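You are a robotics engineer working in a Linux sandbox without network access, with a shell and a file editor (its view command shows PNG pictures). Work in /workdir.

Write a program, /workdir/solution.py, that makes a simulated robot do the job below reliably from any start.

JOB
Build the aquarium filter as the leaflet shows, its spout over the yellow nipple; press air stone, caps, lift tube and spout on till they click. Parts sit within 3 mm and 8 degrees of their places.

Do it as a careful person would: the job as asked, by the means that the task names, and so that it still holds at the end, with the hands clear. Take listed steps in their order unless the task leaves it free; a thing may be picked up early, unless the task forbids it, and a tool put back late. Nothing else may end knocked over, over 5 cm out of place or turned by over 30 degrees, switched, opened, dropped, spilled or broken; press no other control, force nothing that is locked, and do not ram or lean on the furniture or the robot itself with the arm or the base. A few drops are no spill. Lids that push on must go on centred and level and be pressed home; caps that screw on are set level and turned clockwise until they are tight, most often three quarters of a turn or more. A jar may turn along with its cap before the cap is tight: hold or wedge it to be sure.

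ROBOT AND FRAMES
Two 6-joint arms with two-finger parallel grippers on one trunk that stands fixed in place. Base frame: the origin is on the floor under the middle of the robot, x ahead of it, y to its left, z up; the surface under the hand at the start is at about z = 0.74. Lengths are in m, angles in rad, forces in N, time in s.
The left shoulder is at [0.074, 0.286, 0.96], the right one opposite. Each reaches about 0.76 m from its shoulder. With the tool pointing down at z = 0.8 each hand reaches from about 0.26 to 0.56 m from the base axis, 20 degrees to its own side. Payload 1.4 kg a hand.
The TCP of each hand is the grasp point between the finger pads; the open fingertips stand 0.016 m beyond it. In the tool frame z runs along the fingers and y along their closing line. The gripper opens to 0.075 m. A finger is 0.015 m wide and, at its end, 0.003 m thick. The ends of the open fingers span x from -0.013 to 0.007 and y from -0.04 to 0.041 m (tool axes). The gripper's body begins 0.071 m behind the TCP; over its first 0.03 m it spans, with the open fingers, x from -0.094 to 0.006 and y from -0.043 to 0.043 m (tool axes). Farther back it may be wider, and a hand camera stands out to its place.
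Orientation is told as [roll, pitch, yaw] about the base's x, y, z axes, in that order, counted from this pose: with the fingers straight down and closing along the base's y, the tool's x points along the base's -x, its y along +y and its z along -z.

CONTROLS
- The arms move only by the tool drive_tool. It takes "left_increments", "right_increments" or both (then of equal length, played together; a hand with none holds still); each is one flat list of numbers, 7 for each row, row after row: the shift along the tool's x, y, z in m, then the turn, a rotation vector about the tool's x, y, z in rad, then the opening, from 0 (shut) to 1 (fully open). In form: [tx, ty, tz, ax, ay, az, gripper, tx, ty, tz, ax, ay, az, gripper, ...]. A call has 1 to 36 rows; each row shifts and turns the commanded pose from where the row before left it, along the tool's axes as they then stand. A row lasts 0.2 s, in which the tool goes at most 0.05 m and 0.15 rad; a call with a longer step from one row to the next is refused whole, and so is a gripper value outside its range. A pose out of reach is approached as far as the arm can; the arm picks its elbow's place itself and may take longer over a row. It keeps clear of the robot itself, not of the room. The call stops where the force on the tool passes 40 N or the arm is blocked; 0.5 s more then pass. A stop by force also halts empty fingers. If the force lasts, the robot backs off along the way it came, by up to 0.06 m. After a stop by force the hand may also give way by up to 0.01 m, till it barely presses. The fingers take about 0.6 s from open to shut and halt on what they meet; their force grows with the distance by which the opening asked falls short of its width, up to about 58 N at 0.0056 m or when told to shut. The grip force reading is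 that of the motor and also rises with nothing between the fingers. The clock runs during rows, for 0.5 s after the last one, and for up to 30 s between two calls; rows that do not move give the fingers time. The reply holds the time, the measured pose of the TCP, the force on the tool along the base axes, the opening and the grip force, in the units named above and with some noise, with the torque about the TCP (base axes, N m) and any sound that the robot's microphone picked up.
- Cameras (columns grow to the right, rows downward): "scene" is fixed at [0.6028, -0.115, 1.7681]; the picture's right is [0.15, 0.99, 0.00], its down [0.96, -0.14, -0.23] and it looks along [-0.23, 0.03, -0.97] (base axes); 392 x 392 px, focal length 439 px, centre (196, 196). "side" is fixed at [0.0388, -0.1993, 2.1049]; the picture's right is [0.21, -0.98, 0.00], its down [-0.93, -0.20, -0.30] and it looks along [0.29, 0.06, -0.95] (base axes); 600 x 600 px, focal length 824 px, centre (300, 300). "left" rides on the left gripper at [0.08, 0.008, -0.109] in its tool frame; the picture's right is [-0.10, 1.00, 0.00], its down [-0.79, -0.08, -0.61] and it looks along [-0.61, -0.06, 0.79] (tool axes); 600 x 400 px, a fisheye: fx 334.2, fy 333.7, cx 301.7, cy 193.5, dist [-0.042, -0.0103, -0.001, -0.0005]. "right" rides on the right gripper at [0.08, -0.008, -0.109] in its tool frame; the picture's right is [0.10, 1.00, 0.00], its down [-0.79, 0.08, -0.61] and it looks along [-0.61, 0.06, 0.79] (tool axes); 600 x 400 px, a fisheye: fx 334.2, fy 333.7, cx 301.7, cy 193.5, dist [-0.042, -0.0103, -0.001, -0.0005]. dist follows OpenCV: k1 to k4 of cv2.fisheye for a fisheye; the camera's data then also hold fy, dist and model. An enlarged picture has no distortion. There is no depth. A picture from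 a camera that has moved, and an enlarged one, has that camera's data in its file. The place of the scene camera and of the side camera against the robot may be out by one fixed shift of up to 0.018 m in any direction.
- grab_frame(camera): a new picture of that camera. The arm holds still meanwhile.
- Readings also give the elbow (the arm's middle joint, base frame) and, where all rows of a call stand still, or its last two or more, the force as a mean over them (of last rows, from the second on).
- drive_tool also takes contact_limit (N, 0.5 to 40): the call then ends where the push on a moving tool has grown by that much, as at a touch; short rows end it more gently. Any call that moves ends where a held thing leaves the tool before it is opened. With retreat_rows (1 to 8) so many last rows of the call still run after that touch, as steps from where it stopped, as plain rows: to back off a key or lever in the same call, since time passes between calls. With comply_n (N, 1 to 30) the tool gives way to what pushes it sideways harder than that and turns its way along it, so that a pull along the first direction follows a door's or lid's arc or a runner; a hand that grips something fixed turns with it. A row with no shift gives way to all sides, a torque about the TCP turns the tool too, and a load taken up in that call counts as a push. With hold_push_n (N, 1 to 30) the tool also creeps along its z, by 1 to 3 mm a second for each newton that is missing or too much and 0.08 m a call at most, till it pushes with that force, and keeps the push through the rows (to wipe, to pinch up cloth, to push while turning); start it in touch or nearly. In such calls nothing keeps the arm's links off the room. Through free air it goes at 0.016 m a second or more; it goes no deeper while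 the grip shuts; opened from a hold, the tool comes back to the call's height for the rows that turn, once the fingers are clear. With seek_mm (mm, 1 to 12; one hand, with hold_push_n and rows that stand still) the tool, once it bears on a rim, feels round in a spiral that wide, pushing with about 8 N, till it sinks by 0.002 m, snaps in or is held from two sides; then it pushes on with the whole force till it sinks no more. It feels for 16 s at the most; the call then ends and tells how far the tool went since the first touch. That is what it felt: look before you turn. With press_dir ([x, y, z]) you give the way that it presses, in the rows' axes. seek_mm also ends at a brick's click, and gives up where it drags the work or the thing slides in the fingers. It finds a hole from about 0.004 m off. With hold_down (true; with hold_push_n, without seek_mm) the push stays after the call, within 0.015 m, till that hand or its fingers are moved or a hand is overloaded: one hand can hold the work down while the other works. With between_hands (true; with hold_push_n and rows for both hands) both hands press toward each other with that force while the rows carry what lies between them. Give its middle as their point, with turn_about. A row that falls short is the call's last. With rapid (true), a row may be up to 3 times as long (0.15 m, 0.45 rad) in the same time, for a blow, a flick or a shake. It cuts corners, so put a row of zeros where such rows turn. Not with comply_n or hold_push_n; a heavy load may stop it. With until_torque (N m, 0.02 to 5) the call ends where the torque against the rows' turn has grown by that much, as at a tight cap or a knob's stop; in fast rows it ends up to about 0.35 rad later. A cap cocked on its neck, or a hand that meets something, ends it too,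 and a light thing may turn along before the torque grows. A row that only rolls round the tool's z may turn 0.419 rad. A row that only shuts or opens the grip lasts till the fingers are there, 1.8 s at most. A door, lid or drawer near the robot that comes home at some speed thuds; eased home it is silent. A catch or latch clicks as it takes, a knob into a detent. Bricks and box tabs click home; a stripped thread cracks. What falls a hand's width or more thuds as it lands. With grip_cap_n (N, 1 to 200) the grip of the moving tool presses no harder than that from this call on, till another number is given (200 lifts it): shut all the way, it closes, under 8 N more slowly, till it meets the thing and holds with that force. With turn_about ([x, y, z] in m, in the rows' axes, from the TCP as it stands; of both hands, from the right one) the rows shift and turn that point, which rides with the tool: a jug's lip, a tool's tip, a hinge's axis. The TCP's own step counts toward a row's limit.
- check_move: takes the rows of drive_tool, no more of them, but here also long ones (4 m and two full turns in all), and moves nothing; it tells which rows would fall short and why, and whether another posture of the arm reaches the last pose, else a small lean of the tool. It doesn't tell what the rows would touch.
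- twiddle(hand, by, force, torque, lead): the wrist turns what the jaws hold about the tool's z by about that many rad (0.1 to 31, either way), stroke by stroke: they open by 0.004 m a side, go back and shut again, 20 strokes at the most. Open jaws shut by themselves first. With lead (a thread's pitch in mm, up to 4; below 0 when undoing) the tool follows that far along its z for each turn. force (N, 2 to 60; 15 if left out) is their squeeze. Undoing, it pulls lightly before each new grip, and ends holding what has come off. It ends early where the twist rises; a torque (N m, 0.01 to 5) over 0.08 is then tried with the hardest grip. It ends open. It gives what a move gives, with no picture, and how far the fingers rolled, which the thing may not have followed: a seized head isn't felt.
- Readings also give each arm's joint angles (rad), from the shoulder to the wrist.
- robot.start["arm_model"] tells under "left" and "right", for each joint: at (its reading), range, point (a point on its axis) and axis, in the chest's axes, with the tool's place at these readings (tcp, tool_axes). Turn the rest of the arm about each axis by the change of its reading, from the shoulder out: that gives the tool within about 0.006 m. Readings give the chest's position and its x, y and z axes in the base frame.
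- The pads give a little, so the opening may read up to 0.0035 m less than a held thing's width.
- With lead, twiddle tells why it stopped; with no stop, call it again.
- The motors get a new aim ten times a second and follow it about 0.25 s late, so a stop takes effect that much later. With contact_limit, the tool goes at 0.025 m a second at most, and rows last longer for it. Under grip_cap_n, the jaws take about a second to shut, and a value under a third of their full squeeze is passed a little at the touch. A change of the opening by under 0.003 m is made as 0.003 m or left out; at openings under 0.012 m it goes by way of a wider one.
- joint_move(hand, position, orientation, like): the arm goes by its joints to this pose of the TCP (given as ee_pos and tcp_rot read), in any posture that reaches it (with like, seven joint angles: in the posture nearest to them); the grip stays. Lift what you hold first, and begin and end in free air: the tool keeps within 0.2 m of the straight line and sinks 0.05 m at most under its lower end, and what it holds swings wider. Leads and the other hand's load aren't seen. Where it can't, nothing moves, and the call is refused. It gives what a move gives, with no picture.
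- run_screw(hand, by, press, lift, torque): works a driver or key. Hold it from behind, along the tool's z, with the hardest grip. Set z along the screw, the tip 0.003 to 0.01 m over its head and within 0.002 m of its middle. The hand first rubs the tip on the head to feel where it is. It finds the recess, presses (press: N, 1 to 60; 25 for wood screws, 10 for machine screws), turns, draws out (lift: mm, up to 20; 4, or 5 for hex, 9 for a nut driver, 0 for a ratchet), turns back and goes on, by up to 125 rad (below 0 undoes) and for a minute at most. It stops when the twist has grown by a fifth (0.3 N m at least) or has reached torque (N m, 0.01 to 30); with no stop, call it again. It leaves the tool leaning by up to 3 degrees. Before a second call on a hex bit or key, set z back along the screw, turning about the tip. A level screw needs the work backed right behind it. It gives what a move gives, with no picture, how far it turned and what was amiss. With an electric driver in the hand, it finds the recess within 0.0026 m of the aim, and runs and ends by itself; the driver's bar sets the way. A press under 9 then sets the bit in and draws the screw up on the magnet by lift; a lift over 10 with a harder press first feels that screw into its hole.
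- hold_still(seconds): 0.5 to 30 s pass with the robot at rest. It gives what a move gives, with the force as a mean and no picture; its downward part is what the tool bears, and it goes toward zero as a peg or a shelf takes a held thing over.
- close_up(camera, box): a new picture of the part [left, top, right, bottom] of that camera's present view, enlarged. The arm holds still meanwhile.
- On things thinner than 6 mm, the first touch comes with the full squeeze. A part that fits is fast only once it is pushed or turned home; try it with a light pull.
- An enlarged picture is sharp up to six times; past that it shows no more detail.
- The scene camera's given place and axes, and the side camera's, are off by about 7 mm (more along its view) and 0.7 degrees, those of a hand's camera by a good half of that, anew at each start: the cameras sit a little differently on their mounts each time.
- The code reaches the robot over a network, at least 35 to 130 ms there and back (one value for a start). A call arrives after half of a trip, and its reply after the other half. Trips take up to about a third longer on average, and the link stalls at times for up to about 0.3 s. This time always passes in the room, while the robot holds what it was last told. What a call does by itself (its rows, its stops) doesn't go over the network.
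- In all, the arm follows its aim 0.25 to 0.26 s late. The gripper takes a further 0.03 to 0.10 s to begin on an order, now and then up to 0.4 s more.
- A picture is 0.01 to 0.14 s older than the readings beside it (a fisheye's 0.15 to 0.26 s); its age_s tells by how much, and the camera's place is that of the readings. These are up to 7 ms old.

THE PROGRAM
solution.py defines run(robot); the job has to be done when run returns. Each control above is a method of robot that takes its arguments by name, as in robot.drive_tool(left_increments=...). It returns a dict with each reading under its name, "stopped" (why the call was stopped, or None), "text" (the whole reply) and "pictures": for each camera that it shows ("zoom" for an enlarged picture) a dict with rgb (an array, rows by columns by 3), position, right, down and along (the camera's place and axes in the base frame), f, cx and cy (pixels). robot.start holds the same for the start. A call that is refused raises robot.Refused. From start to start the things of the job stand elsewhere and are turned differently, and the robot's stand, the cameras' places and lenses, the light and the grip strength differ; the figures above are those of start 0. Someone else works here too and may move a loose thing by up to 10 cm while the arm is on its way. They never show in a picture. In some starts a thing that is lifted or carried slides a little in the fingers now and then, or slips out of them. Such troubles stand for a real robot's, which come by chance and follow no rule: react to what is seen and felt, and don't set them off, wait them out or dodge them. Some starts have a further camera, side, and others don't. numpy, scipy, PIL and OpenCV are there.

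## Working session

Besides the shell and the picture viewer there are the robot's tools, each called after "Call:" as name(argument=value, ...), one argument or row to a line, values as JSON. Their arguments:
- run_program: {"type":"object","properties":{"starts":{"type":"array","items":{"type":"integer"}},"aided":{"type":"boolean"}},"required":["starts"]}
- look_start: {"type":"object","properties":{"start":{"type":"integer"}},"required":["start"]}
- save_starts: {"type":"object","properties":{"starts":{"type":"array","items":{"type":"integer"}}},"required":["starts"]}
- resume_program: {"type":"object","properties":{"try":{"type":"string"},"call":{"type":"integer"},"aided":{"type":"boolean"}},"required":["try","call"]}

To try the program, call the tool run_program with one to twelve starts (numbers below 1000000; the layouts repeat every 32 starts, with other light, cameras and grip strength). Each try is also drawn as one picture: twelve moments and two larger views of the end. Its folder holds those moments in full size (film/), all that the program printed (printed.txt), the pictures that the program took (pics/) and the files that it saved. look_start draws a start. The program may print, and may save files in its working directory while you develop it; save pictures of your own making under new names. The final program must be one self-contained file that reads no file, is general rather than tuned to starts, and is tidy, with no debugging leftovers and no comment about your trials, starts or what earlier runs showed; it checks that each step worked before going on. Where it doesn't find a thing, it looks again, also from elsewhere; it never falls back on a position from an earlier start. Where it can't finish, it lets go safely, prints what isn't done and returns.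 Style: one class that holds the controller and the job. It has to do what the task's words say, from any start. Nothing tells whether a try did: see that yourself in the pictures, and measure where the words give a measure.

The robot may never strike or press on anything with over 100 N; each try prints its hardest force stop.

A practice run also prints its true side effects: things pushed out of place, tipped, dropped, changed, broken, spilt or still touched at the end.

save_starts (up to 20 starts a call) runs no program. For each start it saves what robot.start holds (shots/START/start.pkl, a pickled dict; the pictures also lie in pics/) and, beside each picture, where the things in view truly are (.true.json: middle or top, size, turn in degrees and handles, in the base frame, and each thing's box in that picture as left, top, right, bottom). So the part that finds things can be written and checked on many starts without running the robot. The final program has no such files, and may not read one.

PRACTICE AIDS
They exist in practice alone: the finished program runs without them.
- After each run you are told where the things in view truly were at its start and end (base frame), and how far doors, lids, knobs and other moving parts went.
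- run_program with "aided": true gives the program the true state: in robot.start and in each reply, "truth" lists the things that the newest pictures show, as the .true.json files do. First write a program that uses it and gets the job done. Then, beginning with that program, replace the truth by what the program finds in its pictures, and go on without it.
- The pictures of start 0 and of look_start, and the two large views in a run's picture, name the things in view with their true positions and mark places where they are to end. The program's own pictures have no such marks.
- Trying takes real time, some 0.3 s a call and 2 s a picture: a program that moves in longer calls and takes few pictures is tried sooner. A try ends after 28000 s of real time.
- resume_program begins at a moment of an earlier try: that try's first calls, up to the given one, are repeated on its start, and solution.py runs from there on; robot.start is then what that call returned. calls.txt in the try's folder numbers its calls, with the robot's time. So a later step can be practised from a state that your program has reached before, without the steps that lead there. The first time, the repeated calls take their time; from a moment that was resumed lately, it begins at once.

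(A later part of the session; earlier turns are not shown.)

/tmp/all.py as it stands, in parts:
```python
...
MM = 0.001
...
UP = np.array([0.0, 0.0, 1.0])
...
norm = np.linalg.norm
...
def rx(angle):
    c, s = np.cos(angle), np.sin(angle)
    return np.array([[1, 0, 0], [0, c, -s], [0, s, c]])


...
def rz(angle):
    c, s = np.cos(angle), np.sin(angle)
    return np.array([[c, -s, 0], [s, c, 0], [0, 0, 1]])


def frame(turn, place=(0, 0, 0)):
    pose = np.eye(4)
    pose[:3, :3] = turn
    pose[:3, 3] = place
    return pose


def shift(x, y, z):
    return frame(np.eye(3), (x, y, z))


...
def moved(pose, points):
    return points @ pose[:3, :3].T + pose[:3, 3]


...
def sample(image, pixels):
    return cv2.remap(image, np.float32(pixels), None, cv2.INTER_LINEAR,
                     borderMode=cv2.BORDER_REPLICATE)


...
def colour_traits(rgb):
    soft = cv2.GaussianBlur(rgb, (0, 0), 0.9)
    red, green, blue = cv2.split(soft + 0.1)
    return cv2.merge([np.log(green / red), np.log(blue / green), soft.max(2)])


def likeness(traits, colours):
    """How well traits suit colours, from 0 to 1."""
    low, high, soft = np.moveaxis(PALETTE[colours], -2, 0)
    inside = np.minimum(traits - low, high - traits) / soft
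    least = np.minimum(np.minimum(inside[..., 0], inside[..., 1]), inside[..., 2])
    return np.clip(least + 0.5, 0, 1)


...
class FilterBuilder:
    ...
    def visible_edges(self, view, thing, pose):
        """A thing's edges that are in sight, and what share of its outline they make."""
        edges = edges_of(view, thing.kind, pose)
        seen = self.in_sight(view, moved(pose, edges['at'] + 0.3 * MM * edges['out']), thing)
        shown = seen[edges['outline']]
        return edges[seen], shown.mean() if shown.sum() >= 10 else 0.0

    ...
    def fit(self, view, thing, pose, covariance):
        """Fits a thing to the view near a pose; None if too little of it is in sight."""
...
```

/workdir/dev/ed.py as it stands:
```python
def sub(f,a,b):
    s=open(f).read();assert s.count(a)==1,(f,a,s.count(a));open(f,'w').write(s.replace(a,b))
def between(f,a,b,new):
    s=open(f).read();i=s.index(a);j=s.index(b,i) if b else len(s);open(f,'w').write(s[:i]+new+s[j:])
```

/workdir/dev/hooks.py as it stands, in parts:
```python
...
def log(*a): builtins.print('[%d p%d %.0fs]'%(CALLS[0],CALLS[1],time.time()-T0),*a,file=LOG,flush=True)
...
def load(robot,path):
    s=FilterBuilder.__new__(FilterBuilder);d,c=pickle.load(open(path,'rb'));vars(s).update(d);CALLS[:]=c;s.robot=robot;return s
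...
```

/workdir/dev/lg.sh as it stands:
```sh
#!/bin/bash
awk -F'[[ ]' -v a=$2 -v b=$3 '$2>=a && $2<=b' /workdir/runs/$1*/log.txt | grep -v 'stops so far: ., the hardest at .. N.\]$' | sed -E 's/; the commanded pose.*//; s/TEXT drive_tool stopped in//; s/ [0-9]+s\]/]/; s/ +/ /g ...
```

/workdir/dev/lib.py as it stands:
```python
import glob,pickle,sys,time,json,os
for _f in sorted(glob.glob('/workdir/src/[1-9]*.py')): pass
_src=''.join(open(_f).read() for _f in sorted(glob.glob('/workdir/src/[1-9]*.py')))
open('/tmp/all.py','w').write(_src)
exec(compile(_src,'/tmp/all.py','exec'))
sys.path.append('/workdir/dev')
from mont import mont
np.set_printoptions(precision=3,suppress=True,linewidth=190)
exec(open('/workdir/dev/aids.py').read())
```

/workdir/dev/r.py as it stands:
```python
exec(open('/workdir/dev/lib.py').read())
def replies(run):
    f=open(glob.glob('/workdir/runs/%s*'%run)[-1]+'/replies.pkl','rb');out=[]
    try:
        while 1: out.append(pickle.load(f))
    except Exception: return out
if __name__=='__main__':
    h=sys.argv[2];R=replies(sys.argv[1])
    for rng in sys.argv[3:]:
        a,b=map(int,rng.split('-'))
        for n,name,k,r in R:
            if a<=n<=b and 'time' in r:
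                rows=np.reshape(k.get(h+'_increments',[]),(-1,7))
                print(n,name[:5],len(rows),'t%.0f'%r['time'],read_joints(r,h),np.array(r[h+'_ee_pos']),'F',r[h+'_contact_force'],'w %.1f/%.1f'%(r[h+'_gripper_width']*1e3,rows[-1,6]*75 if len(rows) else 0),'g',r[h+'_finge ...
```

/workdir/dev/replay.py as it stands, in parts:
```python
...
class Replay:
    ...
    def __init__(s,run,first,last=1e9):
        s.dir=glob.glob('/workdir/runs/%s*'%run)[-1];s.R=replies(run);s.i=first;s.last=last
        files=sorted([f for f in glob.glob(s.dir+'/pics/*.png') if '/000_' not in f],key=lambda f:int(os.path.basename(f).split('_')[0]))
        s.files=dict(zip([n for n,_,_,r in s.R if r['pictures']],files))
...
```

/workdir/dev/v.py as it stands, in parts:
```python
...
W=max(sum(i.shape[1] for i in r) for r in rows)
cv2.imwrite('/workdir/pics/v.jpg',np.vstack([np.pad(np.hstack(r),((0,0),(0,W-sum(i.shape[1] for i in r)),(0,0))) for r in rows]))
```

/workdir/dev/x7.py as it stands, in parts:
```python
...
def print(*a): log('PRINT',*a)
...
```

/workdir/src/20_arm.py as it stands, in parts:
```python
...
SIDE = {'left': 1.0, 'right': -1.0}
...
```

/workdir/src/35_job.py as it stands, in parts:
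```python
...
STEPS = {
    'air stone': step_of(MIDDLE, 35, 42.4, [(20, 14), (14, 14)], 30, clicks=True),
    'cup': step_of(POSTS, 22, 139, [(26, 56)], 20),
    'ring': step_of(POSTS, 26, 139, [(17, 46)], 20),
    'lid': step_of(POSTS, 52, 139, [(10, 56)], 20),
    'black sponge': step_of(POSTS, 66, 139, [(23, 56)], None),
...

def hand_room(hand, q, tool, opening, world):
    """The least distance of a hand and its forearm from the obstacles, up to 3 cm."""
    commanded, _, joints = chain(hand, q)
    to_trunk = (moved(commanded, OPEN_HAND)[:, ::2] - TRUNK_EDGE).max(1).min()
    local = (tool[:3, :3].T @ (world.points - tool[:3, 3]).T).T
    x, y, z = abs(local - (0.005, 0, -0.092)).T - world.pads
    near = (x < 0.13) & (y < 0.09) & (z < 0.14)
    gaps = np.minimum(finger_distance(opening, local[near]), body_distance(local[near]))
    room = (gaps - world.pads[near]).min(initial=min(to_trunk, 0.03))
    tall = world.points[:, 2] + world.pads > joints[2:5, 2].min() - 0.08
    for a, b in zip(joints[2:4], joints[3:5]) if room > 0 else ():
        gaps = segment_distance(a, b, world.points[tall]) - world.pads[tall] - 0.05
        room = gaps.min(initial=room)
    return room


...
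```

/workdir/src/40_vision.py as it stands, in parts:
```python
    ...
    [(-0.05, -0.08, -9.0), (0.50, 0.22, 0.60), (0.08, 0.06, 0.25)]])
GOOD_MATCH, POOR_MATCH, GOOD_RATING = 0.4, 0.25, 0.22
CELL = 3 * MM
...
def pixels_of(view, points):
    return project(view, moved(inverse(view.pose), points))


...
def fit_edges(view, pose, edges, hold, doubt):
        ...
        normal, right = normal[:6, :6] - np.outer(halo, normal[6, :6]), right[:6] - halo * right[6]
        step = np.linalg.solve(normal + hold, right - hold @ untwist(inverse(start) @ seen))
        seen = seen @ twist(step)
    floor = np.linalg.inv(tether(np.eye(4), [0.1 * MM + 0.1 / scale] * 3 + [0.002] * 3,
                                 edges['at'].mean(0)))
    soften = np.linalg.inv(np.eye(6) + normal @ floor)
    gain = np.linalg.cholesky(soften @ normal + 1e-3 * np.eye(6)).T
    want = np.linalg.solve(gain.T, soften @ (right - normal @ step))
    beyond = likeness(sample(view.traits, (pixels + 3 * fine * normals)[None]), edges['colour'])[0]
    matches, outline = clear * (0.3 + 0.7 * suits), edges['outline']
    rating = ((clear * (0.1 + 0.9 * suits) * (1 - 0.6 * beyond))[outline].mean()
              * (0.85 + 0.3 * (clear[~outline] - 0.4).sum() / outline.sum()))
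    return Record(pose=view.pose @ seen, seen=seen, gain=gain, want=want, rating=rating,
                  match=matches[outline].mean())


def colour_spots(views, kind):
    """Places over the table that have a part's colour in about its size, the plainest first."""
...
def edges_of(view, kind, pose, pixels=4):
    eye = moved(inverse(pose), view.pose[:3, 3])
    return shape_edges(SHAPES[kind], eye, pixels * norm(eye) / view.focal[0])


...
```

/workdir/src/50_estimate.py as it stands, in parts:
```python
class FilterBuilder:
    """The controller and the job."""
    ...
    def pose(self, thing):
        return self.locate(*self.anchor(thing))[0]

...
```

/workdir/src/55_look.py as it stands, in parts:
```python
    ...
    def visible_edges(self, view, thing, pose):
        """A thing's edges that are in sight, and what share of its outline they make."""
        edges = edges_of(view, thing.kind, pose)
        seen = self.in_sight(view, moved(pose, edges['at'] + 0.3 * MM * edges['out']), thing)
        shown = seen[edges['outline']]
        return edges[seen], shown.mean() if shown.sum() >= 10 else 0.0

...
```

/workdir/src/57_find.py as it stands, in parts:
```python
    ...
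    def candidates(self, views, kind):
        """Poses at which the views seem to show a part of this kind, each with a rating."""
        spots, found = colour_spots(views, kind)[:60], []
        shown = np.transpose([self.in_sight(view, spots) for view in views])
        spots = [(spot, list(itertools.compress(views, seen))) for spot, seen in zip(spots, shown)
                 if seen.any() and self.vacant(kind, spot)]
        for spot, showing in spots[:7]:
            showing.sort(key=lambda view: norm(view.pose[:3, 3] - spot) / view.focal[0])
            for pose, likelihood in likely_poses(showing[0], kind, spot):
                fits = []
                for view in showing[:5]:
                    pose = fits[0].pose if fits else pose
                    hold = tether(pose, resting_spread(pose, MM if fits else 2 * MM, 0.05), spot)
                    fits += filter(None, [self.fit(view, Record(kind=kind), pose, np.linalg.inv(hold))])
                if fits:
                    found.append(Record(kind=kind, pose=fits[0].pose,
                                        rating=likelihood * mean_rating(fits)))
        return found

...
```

```bash
cd /workdir && cat > dev/t_match.py <<'E'
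__name__='x'
exec(open('/workdir/dev/r.py').read())
_ne=nearest_edges;LAST={}
def nearest_edges(view,edges,pixels,normals,width):
    r=_ne(view,edges,pixels,normals,width);LAST['a']=(view,edges,pixels,normals,width,r);return r
def feats():
    view,edges,pixels,normals,width,(off,clear,suits)=LAST['a']
    lk=lambda d:likeness(sample(view.traits,(pixels+d*width*normals)[None]),edges['colour'])[0]
    return np.float16([clear,suits,lk(3),lk(-3),edges['outline']])
def stub(L):
    B=FilterBuilder.__new__(FilterBuilder);B.things=[Record(kind=k,at=p,hand=h,built=b,old=f) for k,p,h,b,f in L['things']];B.pose=lambda t:t.at;B.leaflet=Record(planes=L['leaflet'])
    v=Record(**L['view']);v.rgb=np.float32(cv2.imread(L['file'])[...,::-1])/L['white'];v.traits=colour_traits(v.rgb);return B,v
if len(sys.argv)>1:
  rng=np.random.default_rng(0);out=[];C=np.diag([.3*MM]*3+[.003]*3)**2
  for run in sys.argv[1:]:
    for L in pickle.load(open('dev/looks_020_start%s.pkl'%run,'rb')):
        B,v=stub(L)
        for t in B.things:
            if t.old and (t.hand or t.kind=='ring' and t.built or rng.random()<.2):
                row=dict(run=run,call=L['call'],kind=t.kind,state='hand' if t.hand else 'built' if t.built else 'loose',zoom=v.lens is None,old=t.old)
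                a=rng.uniform(0,6.3)
                for name,d in (('true',np.zeros(3)),('near',0.006*(v.pose[:3,0]*np.cos(a)+v.pose[:3,1]*np.sin(a))),('far',rng.uniform(.04,.07)*rz(a)[:,0])):
                    f=B.fit(v,t,shift(*d)@t.at,C);row[name]=feats() if f else None
                out.append(row)
  pickle.dump(out,open('dev/match_%s.pkl'%sys.argv[1],'wb'))
E
ls -la dev/looks*; cat /tmp/d1.txt /tmp/d2.txt | grep -v Trying
```

```text
-rw-r--r-- 1 agent agent 1478939 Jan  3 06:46 dev/looks_020_start66.pkl
-rw-r--r-- 1 agent agent 1420912 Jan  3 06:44 dev/looks_020_start67.pkl
-rw-r--r-- 1 agent agent 1588604 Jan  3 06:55 dev/looks_020_start68.pkl
-rw-r--r-- 1 agent agent  627644 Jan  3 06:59 dev/looks_020_start70.pkl
-rw-r--r-- 1 agent agent 1603267 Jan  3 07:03 dev/looks_020_start71.pkl
-rw-r--r-- 1 agent agent  481022 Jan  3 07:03 dev/looks_020_start73.pkl
020_start66 167
020_start68 179
020_start70 71
020_start73 54
```

```bash
cd /workdir && time python3 dev/t_match.py 66 67 68 70 71 73; ls dev/looks*
```

```text
dev/looks_020_start66.pkl
dev/looks_020_start67.pkl
dev/looks_020_start68.pkl
dev/looks_020_start69.pkl
dev/looks_020_start70.pkl
dev/looks_020_start71.pkl
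dev/looks_020_start73.pkl
real	2m7.353s
user	1m39.124s
sys	0m2.113s
```

```bash
cd /workdir && cat > /tmp/m.py <<'E'
import pickle,numpy as np,sys
D=pickle.load(open('dev/match_66.pkl','rb'))
def old(c,s,b,w,o): return (c*(.3+.7*s))[o].mean()
def new(c,s,b,w,o):
    wt=np.where(o,1-.7*w*b*(1-c),.5*c);return (np.where(o,c*(.3+.7*s),wt*c*np.maximum(s,b))).sum()/wt.sum()
def new2(c,s,b,w,o):
    wt=np.where(o,1-.7*w*b*(1-c),1.*c);return (np.where(o,c*(.3+.7*s),wt*c*np.maximum(s,b))).sum()/wt.sum()
def ev(f,a):
    a=np.float64(a);return f(*a[:4],a[4]>0)
from collections import defaultdict
G=defaultdict(list)
for r in D: G[r['state'],r['kind'][:5]].append(r)
for k in sorted(G):
    s='%-12s %3d'%(' '.join(k),len(G[k]))
    for f in (old,new,new2):
        v={n:[ev(f,r[n]) for r in G[k] if r[n] is not None] or [0] for n in ('true','near','far')}
        s+=' |'+' '.join('%2.0f'%(100*x) for x in [*np.percentile(v['true'],(2,10,50))])+' n'+' '.join('%2.0f'%(100*x) for x in np.percentile(v['near'],(50,95)))+' f%2.0f'%(100*np.percentile(v['far'],98))
    print(s)
E
python3 /tmp/m.py
```

```text
built air s   64 |44 54 67 n14 49 f24 |45 57 66 n18 54 f26 |46 58 65 n20 53 f26
built black   54 |26 43 65 n 9 39 f24 |27 42 63 n15 49 f27 |26 39 60 n17 49 f27
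built blue    47 | 9 73 88 n19 56 f19 |14 75 85 n28 59 f24 |17 74 84 n32 57 f22
built cap     13 |40 42 53 n12 23 f22 |43 46 54 n16 29 f28 |46 48 55 n19 31 f32
built cup     73 |57 61 75 n26 65 f19 |59 66 76 n36 71 f25 |61 65 76 n40 71 f28
built lid     37 |18 24 43 n14 51 f19 |37 46 58 n21 65 f24 |39 48 63 n24 63 f24
built lift     4 |48 53 72 n18 52 f15 |51 55 71 n23 55 f15 |52 57 71 n24 56 f15
built ring    44 |21 25 42 n22 30 f10 |33 37 50 n24 32 f10 |37 39 53 n25 33 f11
built spout    1 |69 69 69 n 9  9 f13 |69 69 69 n14 14 f16 |69 69 69 n15 15 f16
hand air s    50 |20 30 74 n13 27 f40 |34 38 76 n17 38 f43 |35 39 75 n17 40 f41
hand black    57 |13 22 56 n13 28 f40 |18 31 59 n21 42 f64 |18 31 58 n21 42 f63
hand blue     59 | 4 26 48 n12 33 f17 | 5 38 57 n21 43 f35 | 5 42 60 n24 42 f34
hand cap      81 |15 27 60 n11 29 f23 |30 36 65 n15 36 f29 |37 43 67 n16 40 f30
hand cup      61 |44 50 74 n25 48 f60 |48 54 75 n33 61 f78 |48 54 75 n33 65 f80
hand lid      52 |12 55 66 n14 32 f20 |21 64 70 n22 41 f26 |25 66 71 n26 43 f27
hand lift     21 |62 64 69 n21 49 f39 |65 66 70 n25 56 f43 |66 68 71 n29 56 f42
hand ring     60 |51 57 74 n10 23 f25 |44 53 70 n17 29 f27 |39 49 69 n20 33 f28
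hand spout    16 |67 71 78 n13 42 f18 |68 71 78 n19 54 f33 |68 71 77 n21 58 f33
loose air s    3 |52 56 71 n 8 17 f 5 |67 69 76 n15 30 f 7 |66 68 77 n17 30 f 7
loose base    56 |48 53 60 n32 58 f21 |57 60 66 n40 61 f28 |57 60 66 n42 61 f29
loose black   47 |73 83 91 n35 85 f20 |75 80 88 n44 84 f28 |73 77 85 n46 83 f31
loose blue    51 |76 82 94 n28 86 f22 |78 82 89 n35 84 f28 |77 82 87 n40 82 f30
loose cap     58 |60 69 85 n22 65 f 8 |64 67 83 n28 65 f 9 |64 67 83 n30 66 f10
loose cup     13 |48 57 71 n27 50 f23 |54 61 74 n38 62 f35 |57 63 75 n39 62 f40
loose lid     31 |17 43 71 n18 45 f16 |26 48 74 n31 55 f30 |32 51 76 n33 58 f35
loose lift    43 |40 60 73 n40 71 f43 |43 60 74 n43 73 f43 |45 61 75 n44 73 f42
loose ring    28 |16 23 49 n25 35 f21 |28 34 58 n33 43 f33 |34 38 59 n36 47 f34
loose spout   42 |59 63 76 n25 77 f19 |60 64 77 n32 75 f24 |60 64 77 n33 74 f25
```

```bash
cd /workdir && cat >> /tmp/m.py <<'E'
print()
for r in D:
    if r['true'] is not None and ev(new2,r['true'])<.38:
        c,s,b,w,o=np.float64(r['true']);o=o>0
        print(r['run'],r['call'],r['state'][0],r['kind'][:5],'z' if r['zoom'] else 'w','%.2f c%.2f s%.2f;'%(ev(new2,r['true']),c[o].mean(),s[o].mean()),end=' ')
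E
python3 /tmp/m.py | tail -1
```

```text
66 196 b ring w 0.33 c0.42 s0.43; 66 296 b ring w 0.38 c0.64 s0.33; 66 366 h black z 0.18 c0.15 s0.68; 66 367 h black z 0.14 c0.11 s0.62; 66 416 h black z 0.37 c0.27 s0.94; 66 417 h black z 0.34 c0.28 s0.88; 66 531 h blue  w 0.00 c0.00 s0.00; 66 531 b black w 0.35 c0.71 s0.29; 66 658 b black w 0.25 c0.60 s0.35; 66 734 b lid w 0.27 c0.28 s0.72; 67 471 h black z 0.19 c0.15 s0.51; 67 472 h black z 0.24 c0.17 s0.62; 67 541 h blue  w 0.08 c0.20 s0.37; 67 542 h blue  z 0.05 c0.11 s0.34; 67 627 l cap w 0.01 c0.02 s0.00; 67 659 b air s w 0.32 c0.78 s0.24; 67 695 l lift  w 0.31 c0.16 s0.65; 68 86 h air s z 0.35 c0.34 s0.70; 68 87 h air s z 0.36 c0.34 s0.71; 68 129 h air s z 0.36 c0.35 s0.72; 68 130 h air s z 0.33 c0.33 s0.72; 68 132 h air s w 0.37 c0.51 s0.54; 68 500 h black z 0.30 c0.25 s0.69; 68 501 h black z 0.26 c0.20 s0.75; 68 535 h blue  z 0.08 c0.07 s0.43; 70 321 l lid z 0.20 c0.29 s0.24; 71 102 l ring w 0.34 c0.53 s0.27; 71 196 l ring w 0.34 c0.23 s0.57; 71 239 h lid w 0.25 c0.19 s0.57; 71 240 h lid z 0.28 c0.19 s0.58; 71 241 h lid z 0.22 c0.16 s0.59; 71 355 h black z 0.31 c0.22 s0.86; 71 391 h blue  z 0.31 c0.16 s0.78; 71 392 h blue  z 0.23 c0.12 s0.80; 71 402 b blue  w 0.16 c0.16 s0.35; 71 584 b blue  w 0.17 c0.20 s0.35; 71 644 b black w 0.02 c0.07 s0.00; 71 817 b black w 0.30 c0.86 s0.27; 71 928 b black w 0.32 c0.87 s0.32; 71 983 h cap z 0.34 c0.26 s0.69; 71 984 h cap z 0.35 c0.28 s0.69; 73 209 h ring z 0.36 c0.94 s0.71; 
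```

```bash
cd /workdir && dev/lg.sh 020_start71 232 246 140; cat > dev/vc.py <<'E'
# montage by run:call
import sys,cv2,glob,re,numpy as np
ims=[];H=int(sys.argv[1])
for a in sys.argv[2:]:
    r,c=a.split(':');run=sorted(glob.glob('/workdir/runs/*_start%s'%r) or glob.glob('/workdir/runs/%s*'%r))[-1]
    n=int(re.search(r'^\[%s p(\d+) \d+s\] look'%c,open(run+'/log.txt').read(),re.M)[1])
    im=cv2.imread('%s/v%03d.jpg'%(run,n));im=cv2.resize(im,(im.shape[1]*H//im.shape[0],H),interpolation=cv2.INTER_AREA);cv2.putText(im,a,(4,18),0,.6,(255,0,255),2);ims.append(im)
rows=[[]]
for im in ims:
    if sum(i.shape[1] for i in rows[-1])+im.shape[1]>1500: rows.append([])
    rows[-1].append(im)
W=max(sum(i.shape[1] for i in r) for r in rows)
cv2.imwrite('/workdir/pics/v.jpg',np.vstack([np.pad(np.hstack(r),((0,0),(0,W-sum(i.shape[1] for i in r)),(0,0))) for r in rows]))
E
python3 dev/vc.py 300 71:237 71:239 71:240 68:86 68:129 67:541 67:542 68:535
```

```text
[234 p85] settle tol 1.0 miss 0.4 in 3
[235 p85] grasp lid left w 54.6
[237 p86] look left [-0.4 -0.3 -0.6] *lid:0.66/71%/1
[239 p87] look left [ 0.2 -0.2 -0. ] base:0.61/60%/5 *lid:0.11/75%/6 +ring:0.45/35%/0
[240 p88] look left [-0.2 -0. 0. ] blue:0.82/48%/3 spou:0.87/35%/3 *lid:0.12/67%/6
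[241 p89] look left [ 0.1 -0.1 -0.3] base:0.70/27%/3 blue:0.73/100%/2 spou:0.68/58%/3 *lid:0.11/73%/3
[242 p90] look left [0. 0. 0.3] base:0.64/58%/3 *lid:0.72/78%/3 +ring:0.43/36%/0
[243 p91] look left [-0.1 -0. -0.2] blue:0.87/49%/3 spou:0.72/51%/4 *lid:0.70/72%/1
[244 p92] look left [0.1 0. 0.2] base:0.64/58%/2 *lid:0.70/78%/3 +ring:0.43/36%/0
[245 p93] look left [-0.1 -0. -0.2] blue:0.82/49%/3 spou:0.72/50%/3 *lid:0.69/72%/1
[246 p93] settle tol 1.5 miss 0.8 in 1
```

View /workdir/pics/v.jpg

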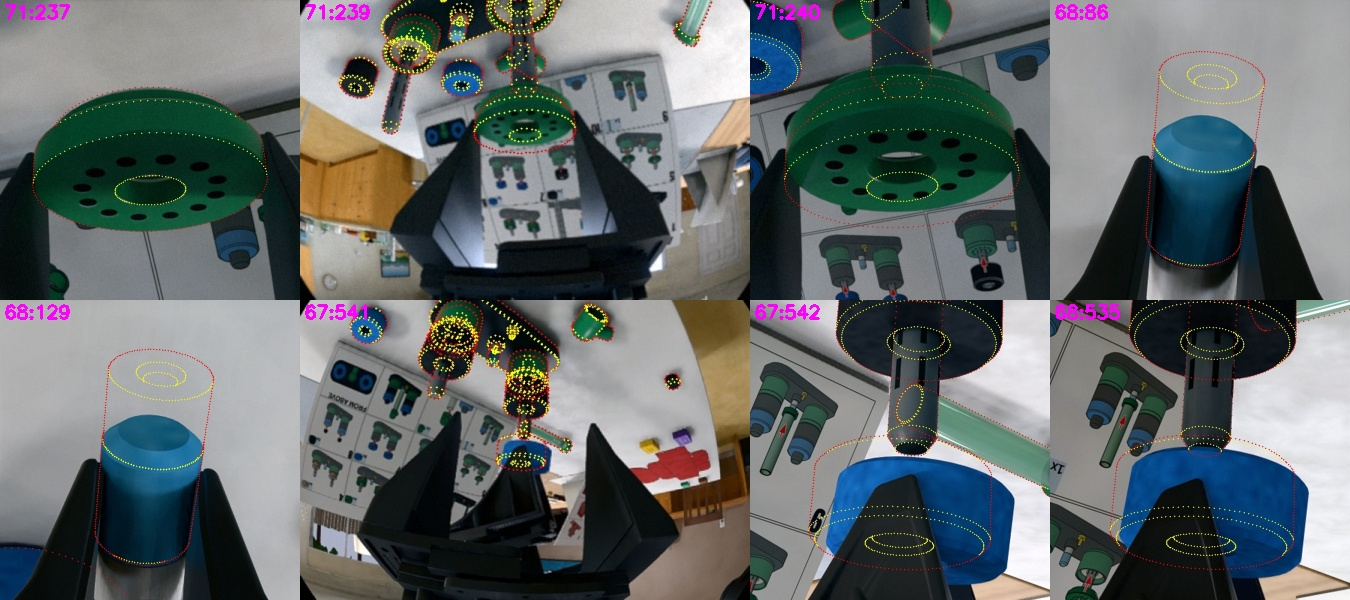

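```bash
cd /workdir && cat > /tmp/a.py <<'E'
import sys;sys.argv=sys.argv[:1]
exec(open('/workdir/dev/t_match.py').read())
import re
for run in '66 67 68 71'.split():
  txt=open('runs/020_start%s/log.txt'%run).read();G=[(int(a),float(b)) for a,b in re.findall(r'\[(\d+) p\d+ \d+s\]   grasp \w+ sponge \w+ w ([\d.]+)',txt)]
  Ls=pickle.load(open('dev/looks_020_start%s.pkl'%run,'rb'))
  for c,w in G[:4]:
    L=next(L for L in Ls if L['call']>c);B,v=stub(L);t=next((t for t in B.things if t.hand),None)
    if not t: continue
    side=SIDE[t.hand];ty=v.pose[:3,:3]@np.array([1.0,-0.08*side,-0.06*side]);ty/=norm(ty);n=ty@t.at[:3,:3];n[2]=0;m=np.cross(n,UP);res=[]
    for sx,sy in itertools.product((1,1.02,1.04,1.06),(1,.97,.94,.91,.88)):
        def ve(view,thing,pose):
            e,s=FilterBuilder.visible_edges(B,view,thing,pose);e['at']+=np.outer(e['at']@n,n)*(sy-1)+np.outer(e['at']@m,m)*(sx-1);return e,s
        B.visible_edges=ve;pose=t.at
        for i in range(4): f=B.fit(v,t,pose,np.diag([.8*MM]*3+[.015]*3)**2);pose=f.pose
        res.append((f.match,sx,sy,(pose-t.at)[:3,3]@v.pose[:3,2]*1e3))
    print(run,c,t.kind[:4],'w/56=%.2f'%(w/56),'round %.2f d%.1f |'%(res[0][0],res[0][3]),' '.join('%.2f(%.2f %.2f d%.1f)'%r for r in sorted(res)[::-1][:3]))
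E
python3 /tmp/a.py
```

```text
66 351 blac w/56=0.90 round 0.54 d4.8 | 0.80(1.04 0.94 d-0.7) 0.78(1.06 0.94 d-0.2) 0.77(1.02 0.94 d-1.3)
66 399 blac w/56=0.92 round 0.46 d0.0 | 0.98(1.06 0.94 d2.8) 0.94(1.04 0.94 d2.3) 0.87(1.02 0.94 d1.7)
66 463 blac w/56=0.92 round 0.63 d-0.0 | 0.87(1.02 0.97 d1.5) 0.87(1.06 1.00 d6.2) 0.86(1.00 0.94 d-1.6)
66 505 blue w/56=0.90 round 0.48 d12.1 | 0.98(1.02 0.91 d1.4) 0.95(1.00 0.91 d0.6) 0.94(1.04 0.91 d2.2)
67 454 blac w/56=0.89 round 0.62 d8.3 | 0.92(1.06 0.91 d-4.2) 0.90(1.04 0.91 d-4.7) 0.87(1.02 0.91 d-5.1)
67 493 blac w/56=0.89 round 0.38 d1.6 | 0.84(1.06 0.94 d2.6) 0.80(1.04 0.94 d2.1) 0.76(1.00 0.91 d-0.5)
67 527 blue w/56=0.92 round 0.47 d0.8 | 0.98(1.06 0.94 d3.3) 0.96(1.04 0.94 d2.7) 0.95(1.00 0.91 d-0.7)
67 563 blue w/56=0.92 round 0.56 d-0.9 | 0.96(1.00 0.91 d-1.0) 0.94(1.02 0.91 d-0.7) 0.91(1.04 0.91 d-0.3)
68 422 blac w/56=0.92 round 0.70 d-1.9 | 0.92(1.06 0.94 d-0.5) 0.92(1.04 0.94 d-0.8) 0.90(1.02 0.94 d-1.1)
68 486 blac w/56=0.90 round 0.74 d8.7 | 0.91(1.06 0.91 d-2.6) 0.89(1.04 0.91 d-3.0) 0.87(1.02 0.91 d-3.4)
68 521 blue w/56=0.91 round 0.55 d-0.2 | 0.97(1.04 0.97 d-2.0) 0.96(1.02 0.97 d-2.5) 0.94(1.06 0.97 d-1.4)
68 554 blue w/56=0.92 round 0.42 d-0.3 | 0.97(1.02 0.94 d-0.9) 0.95(1.00 0.94 d-1.5) 0.94(1.04 0.94 d-0.4)
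71 303 blac w/56=0.92 round 0.56 d3.5 | 0.92(1.06 0.94 d-2.4) 0.90(1.04 0.94 d-2.9) 0.87(1.00 0.91 d-6.4)
71 341 blac w/56=0.92 round 0.73 d4.7 | 0.89(1.04 0.91 d-6.9) 0.89(1.02 0.91 d-6.8) 0.89(1.02 0.94 d-3.3)
71 371 blue w/56=0.92 round 0.44 d0.4 | 0.97(1.02 0.94 d-4.9) 0.95(1.00 0.94 d-5.6) 0.94(1.04 0.94 d-4.3)
```

```bash
cd /workdir && dev/lg.sh 020_start68 75 86 140 | grep -v settle;  dev/lg.sh 020_start68 119 140 140 | grep -v settle; python3 dev/vc.py 300 $(grep -E "^\[(7[6-9]|8[0-4]|12[0-7]|139) .* look" runs/020_start68/log.txt | sed -E 's/^\[([0-9]+) .*/68:\1/')
```

```text
[75 p43] look right [-1.2 -0.6 -0.5] base:0.56/56%/8 lift:0.66/34%/29 air :0.50/100%/1
[75 p43] CHECKPOINT airs0
[75 p43] PLAN air stone 0 [ 398.3 -219.9 7.8] cost 7.3 right RELAY [332.8 56.2 746.6] tilts [0.9 0. ] fall 0.0 w 14.0 8.7s
[77 p44] look right [0.9 0.1 0.1] base:0.71/92%/15 ring:0.50/100%/2
[79 p45] look right [-0.5 -0.3 -0.5] air :0.52/100%/10
[84 p45] grasp air stone right w 13.1
[86 p46] look right [0.2 0.3 0.6] *air :0.20/66%/11
[119 p73] STOCK done; missing [] base[485. 38. 1.] cap[ 757. -225. 0.] cap[542. -96. 0.] lift tube[409. 222. 17.] spout[337. -97. 17.] lid[ 
[119 p73] PLAN air stone 0 [ 456.9 -108.7 7.9] cost 7.4 right RELAY [334.6 58.1 746.6] tilts [0.4 0. ] fall 0.0 w 14.0 12.7s
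[121 p74] look right [0.1 0. 0.2] base:0.56/30%/7
[123 p75] look right [-0.1 -0.3 -0.9] air :0.51/100%/4
[127 p75] grasp air stone right w 13.1
[129 p76] look right [0.2 0. 0.5] *air :0.21/66%/16
[130 p77] look right [0.1 0. 0.1] cap:0.75/45%/1 blue:0.79/34%/1 *air :0.20/64%/16
[132 p78] look right [-0.1 0.6 -0.2] *air :0.31/92%/21
[137 p79] look right [-0.5 -0.1 -2.2] cup:0.24/33%/44
[137 p79] PLAN air stone 0 [336.4 58.5 6.6] cost 3.7 right seat tilts [24. 66.2] fall 0.0 w 14.0 0.3s
[139 p80] look right [ 0.8 -0.3 2.4] air :0.23/100%/5979
[139 p80] PRINT Trying again: the air stone is not where it was.
```

View /workdir/pics/v.jpg

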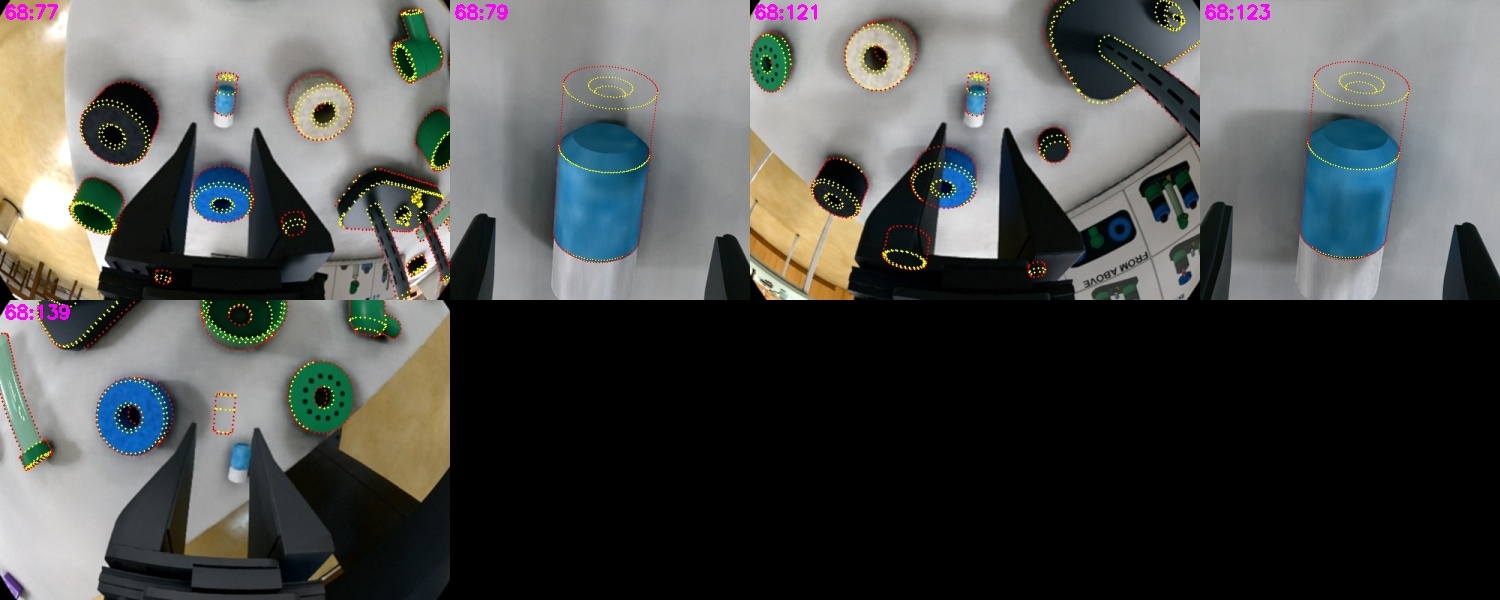

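```bash
cd /workdir && cat > /tmp/e.py <<'E'
exec(open('/workdir/dev/ed.py').read())
sub('src/40_vision.py','''    beyond = likeness(sample(view.traits, (pixels + 3 * fine * normals)[None]), edges['colour'])[0]
    matches, outline = clear * (0.3 + 0.7 * suits), edges['outline']
    rating = ((clear * (0.1 + 0.9 * suits) * (1 - 0.6 * beyond))[outline].mean()
              * (0.85 + 0.3 * (clear[~outline] - 0.4).sum() / outline.sum()))
    return Record(pose=view.pose @ seen, seen=seen, gain=gain, want=want, rating=rating,
                  match=matches[outline].mean())
''','''    rating, match = fit_marks(view, edges, pixels, 3 * fine * normals, clear, suits)
    return Record(pose=view.pose @ seen, seen=seen, gain=gain, want=want, rating=rating,
                  match=match)


def fit_marks(view, edges, pixels, outward, clear, suits):
    """How plainly a fitted part stands out from its background, and how well it matches.

    The match makes little of an outline that is lost against a background of its own colour.
    """
    flanks, outline = sample(view.traits, [pixels - outward, pixels + outward]), edges['outline']
    within, beyond = likeness(flanks, edges['colour'])
    rating = ((clear * (0.1 + 0.9 * suits) * (1 - 0.6 * beyond))[outline].mean()
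              * (0.85 + 0.3 * (clear[~outline] - 0.4).sum() / outline.sum()))
    matches = clear * np.where(outline, 0.3 + 0.7 * suits, np.maximum(suits, beyond))
    weights = np.where(outline, 1 - 0.7 * within * beyond * (1 - clear), clear)
    return rating, np.average(matches, weights=weights)
''')
sub('src/40_vision.py','= 0.4, 0.25, 0.22','= 0.47, 0.3, 0.22')
sub('src/55_look.py','''        edges = edges_of(view, thing.kind, pose)
''','''        edges = edges_of(view, thing.kind, pose)
        if thing.hand and not STEPS[thing.kind].squeeze:
            edges['at'] = squashed(edges['at'], thing.way, self.arms[thing.hand].opening)
''')
sub('src/35_job.py','''def hand_room(''','''def squashed(points, way, opening):
    """Where a sponge's points are while it is held in some way, with the fingers so far open."""
    across, give = way.hold[:3, 1], 1 - (opening + 0.8 * MM) / way.grip.width
    return points + give * (0.3 * points * (1, 1, 0) - 1.3 * np.outer(points @ across, across))


def hand_room(''')
sub('src/57_find.py',"self.fit(view, Record(kind=kind), pose","self.fit(view, stranger, pose")
sub('src/57_find.py',"spots, found = colour_spots(views, kind)[:60], []","spots, found, stranger = colour_spots(views, kind)[:60], [], Record(kind=kind, hand=None)")
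E
python3 /tmp/e.py; cat > /tmp/a.py <<'E'
import sys;sys.argv=sys.argv[:1]
exec(open('/workdir/dev/t_match.py').read())
for run in '66 67 68 69 70 71 72 73'.split():
  Ls=pickle.load(open('dev/looks_020_start%s.pkl'%run,'rb'));s=run
  for L in Ls[:22]:
    if not any(k=='air stone' and not b and f for k,p,h,b,f in L['things']): continue
    B,v=stub(L);t=next(t for t in B.things if t.kind=='air stone');t.way=None;res=[]
    for pose in (t.at,t.at@frame(rx(np.pi),39*MM*UP)):
        f=B.fit(v,t,pose,np.diag([.5*MM]*3+[.015]*3)**2)
        br=sample(v.traits,pixels_of(v,moved(pose,np.array([[[0,0,.004]]]))))[0,0,2]
        res+=[f.match*100 if f else 0,br*100]
    s+=' %d%s%s %.0f/%.0f b%.0f/%.0f;'%(L['call'],'z' if v.lens is None else 'w','*' if t.hand else '',res[0],res[2],res[1],res[3])
  print(s[:330])
E
python3 /tmp/a.py
```

```text
66 60w 87/66 b135/97; 62z 87/71 b111/88; 69z* 67/0 b105/86; 71w* 70/0 b62/81; 72z* 72/0 b59/80; 75z* 72/0 b53/77; 77w* 83/58 b69/14; 78z* 89/50 b73/16; 83z* 66/0 b47/90;
67 63w 88/62 b109/78; 65z 87/71 b94/83; 71z* 75/0 b96/97; 73w* 75/0 b63/9; 74z* 73/0 b66/18; 76z* 73/0 b63/77; 78w* 67/52 b51/56; 79z* 80/39 b67/97; 88z* 62/0 b53/83; 89z* 63/0 b54/83;
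68 77w 63/84 b63/123; 79z 66/84 b52/96; 86z* 35/66 b87/31; 87z* 36/70 b91/34; 89w* 39/73 b108/31; 94w 64/85 b66/123; 121w 62/86 b70/117; 123z 64/84 b63/76; 129z* 36/65 b91/26; 130z* 33/63 b84/21; 132w* 36/40 b96/119; 139w 0/5 b87/86; 168w 75/59 b100/49; 171z 79/66 b60/50; 177z* 80/30 b62/85; 180z* 80/28 b132/145; 183z* 84/41 b16
69 63w 79/62 b102/42; 65z 77/62 b129/67; 77w* 80/59 b57/91; 78z* 88/52 b106/122;
70 86w 84/68 b105/81; 88z 84/69 b106/85; 93z* 67/0 b101/88; 95w* 47/0 b33/42; 96z* 62/0 b35/28; 98z* 61/0 b34/79; 101z* 74/0 b48/5; 110z* 56/0 b32/79;
71 58w 81/66 b103/74; 60z 79/62 b84/56; 66z* 69/72 b95/75; 68w* 69/58 b54/46; 69z* 74/0 b52/32; 71z* 66/0 b42/71; 74z* 81/0 b69/16; 79z* 51/0 b35/22;Traceback (most recent call last):
  File "/tmp/a.py", line 4, in <module>
    Ls=pickle.load(open('dev/looks_020_start%s.pkl'%run,'rb'));s=run
                   ~~~~^^^^^^^^^^^^^^^^^^^^^^^^^^^^^^^^^^^^^^
FileNotFoundError: [Errno 2] No such file or directory: 'dev/looks_020_start72.pkl'
```

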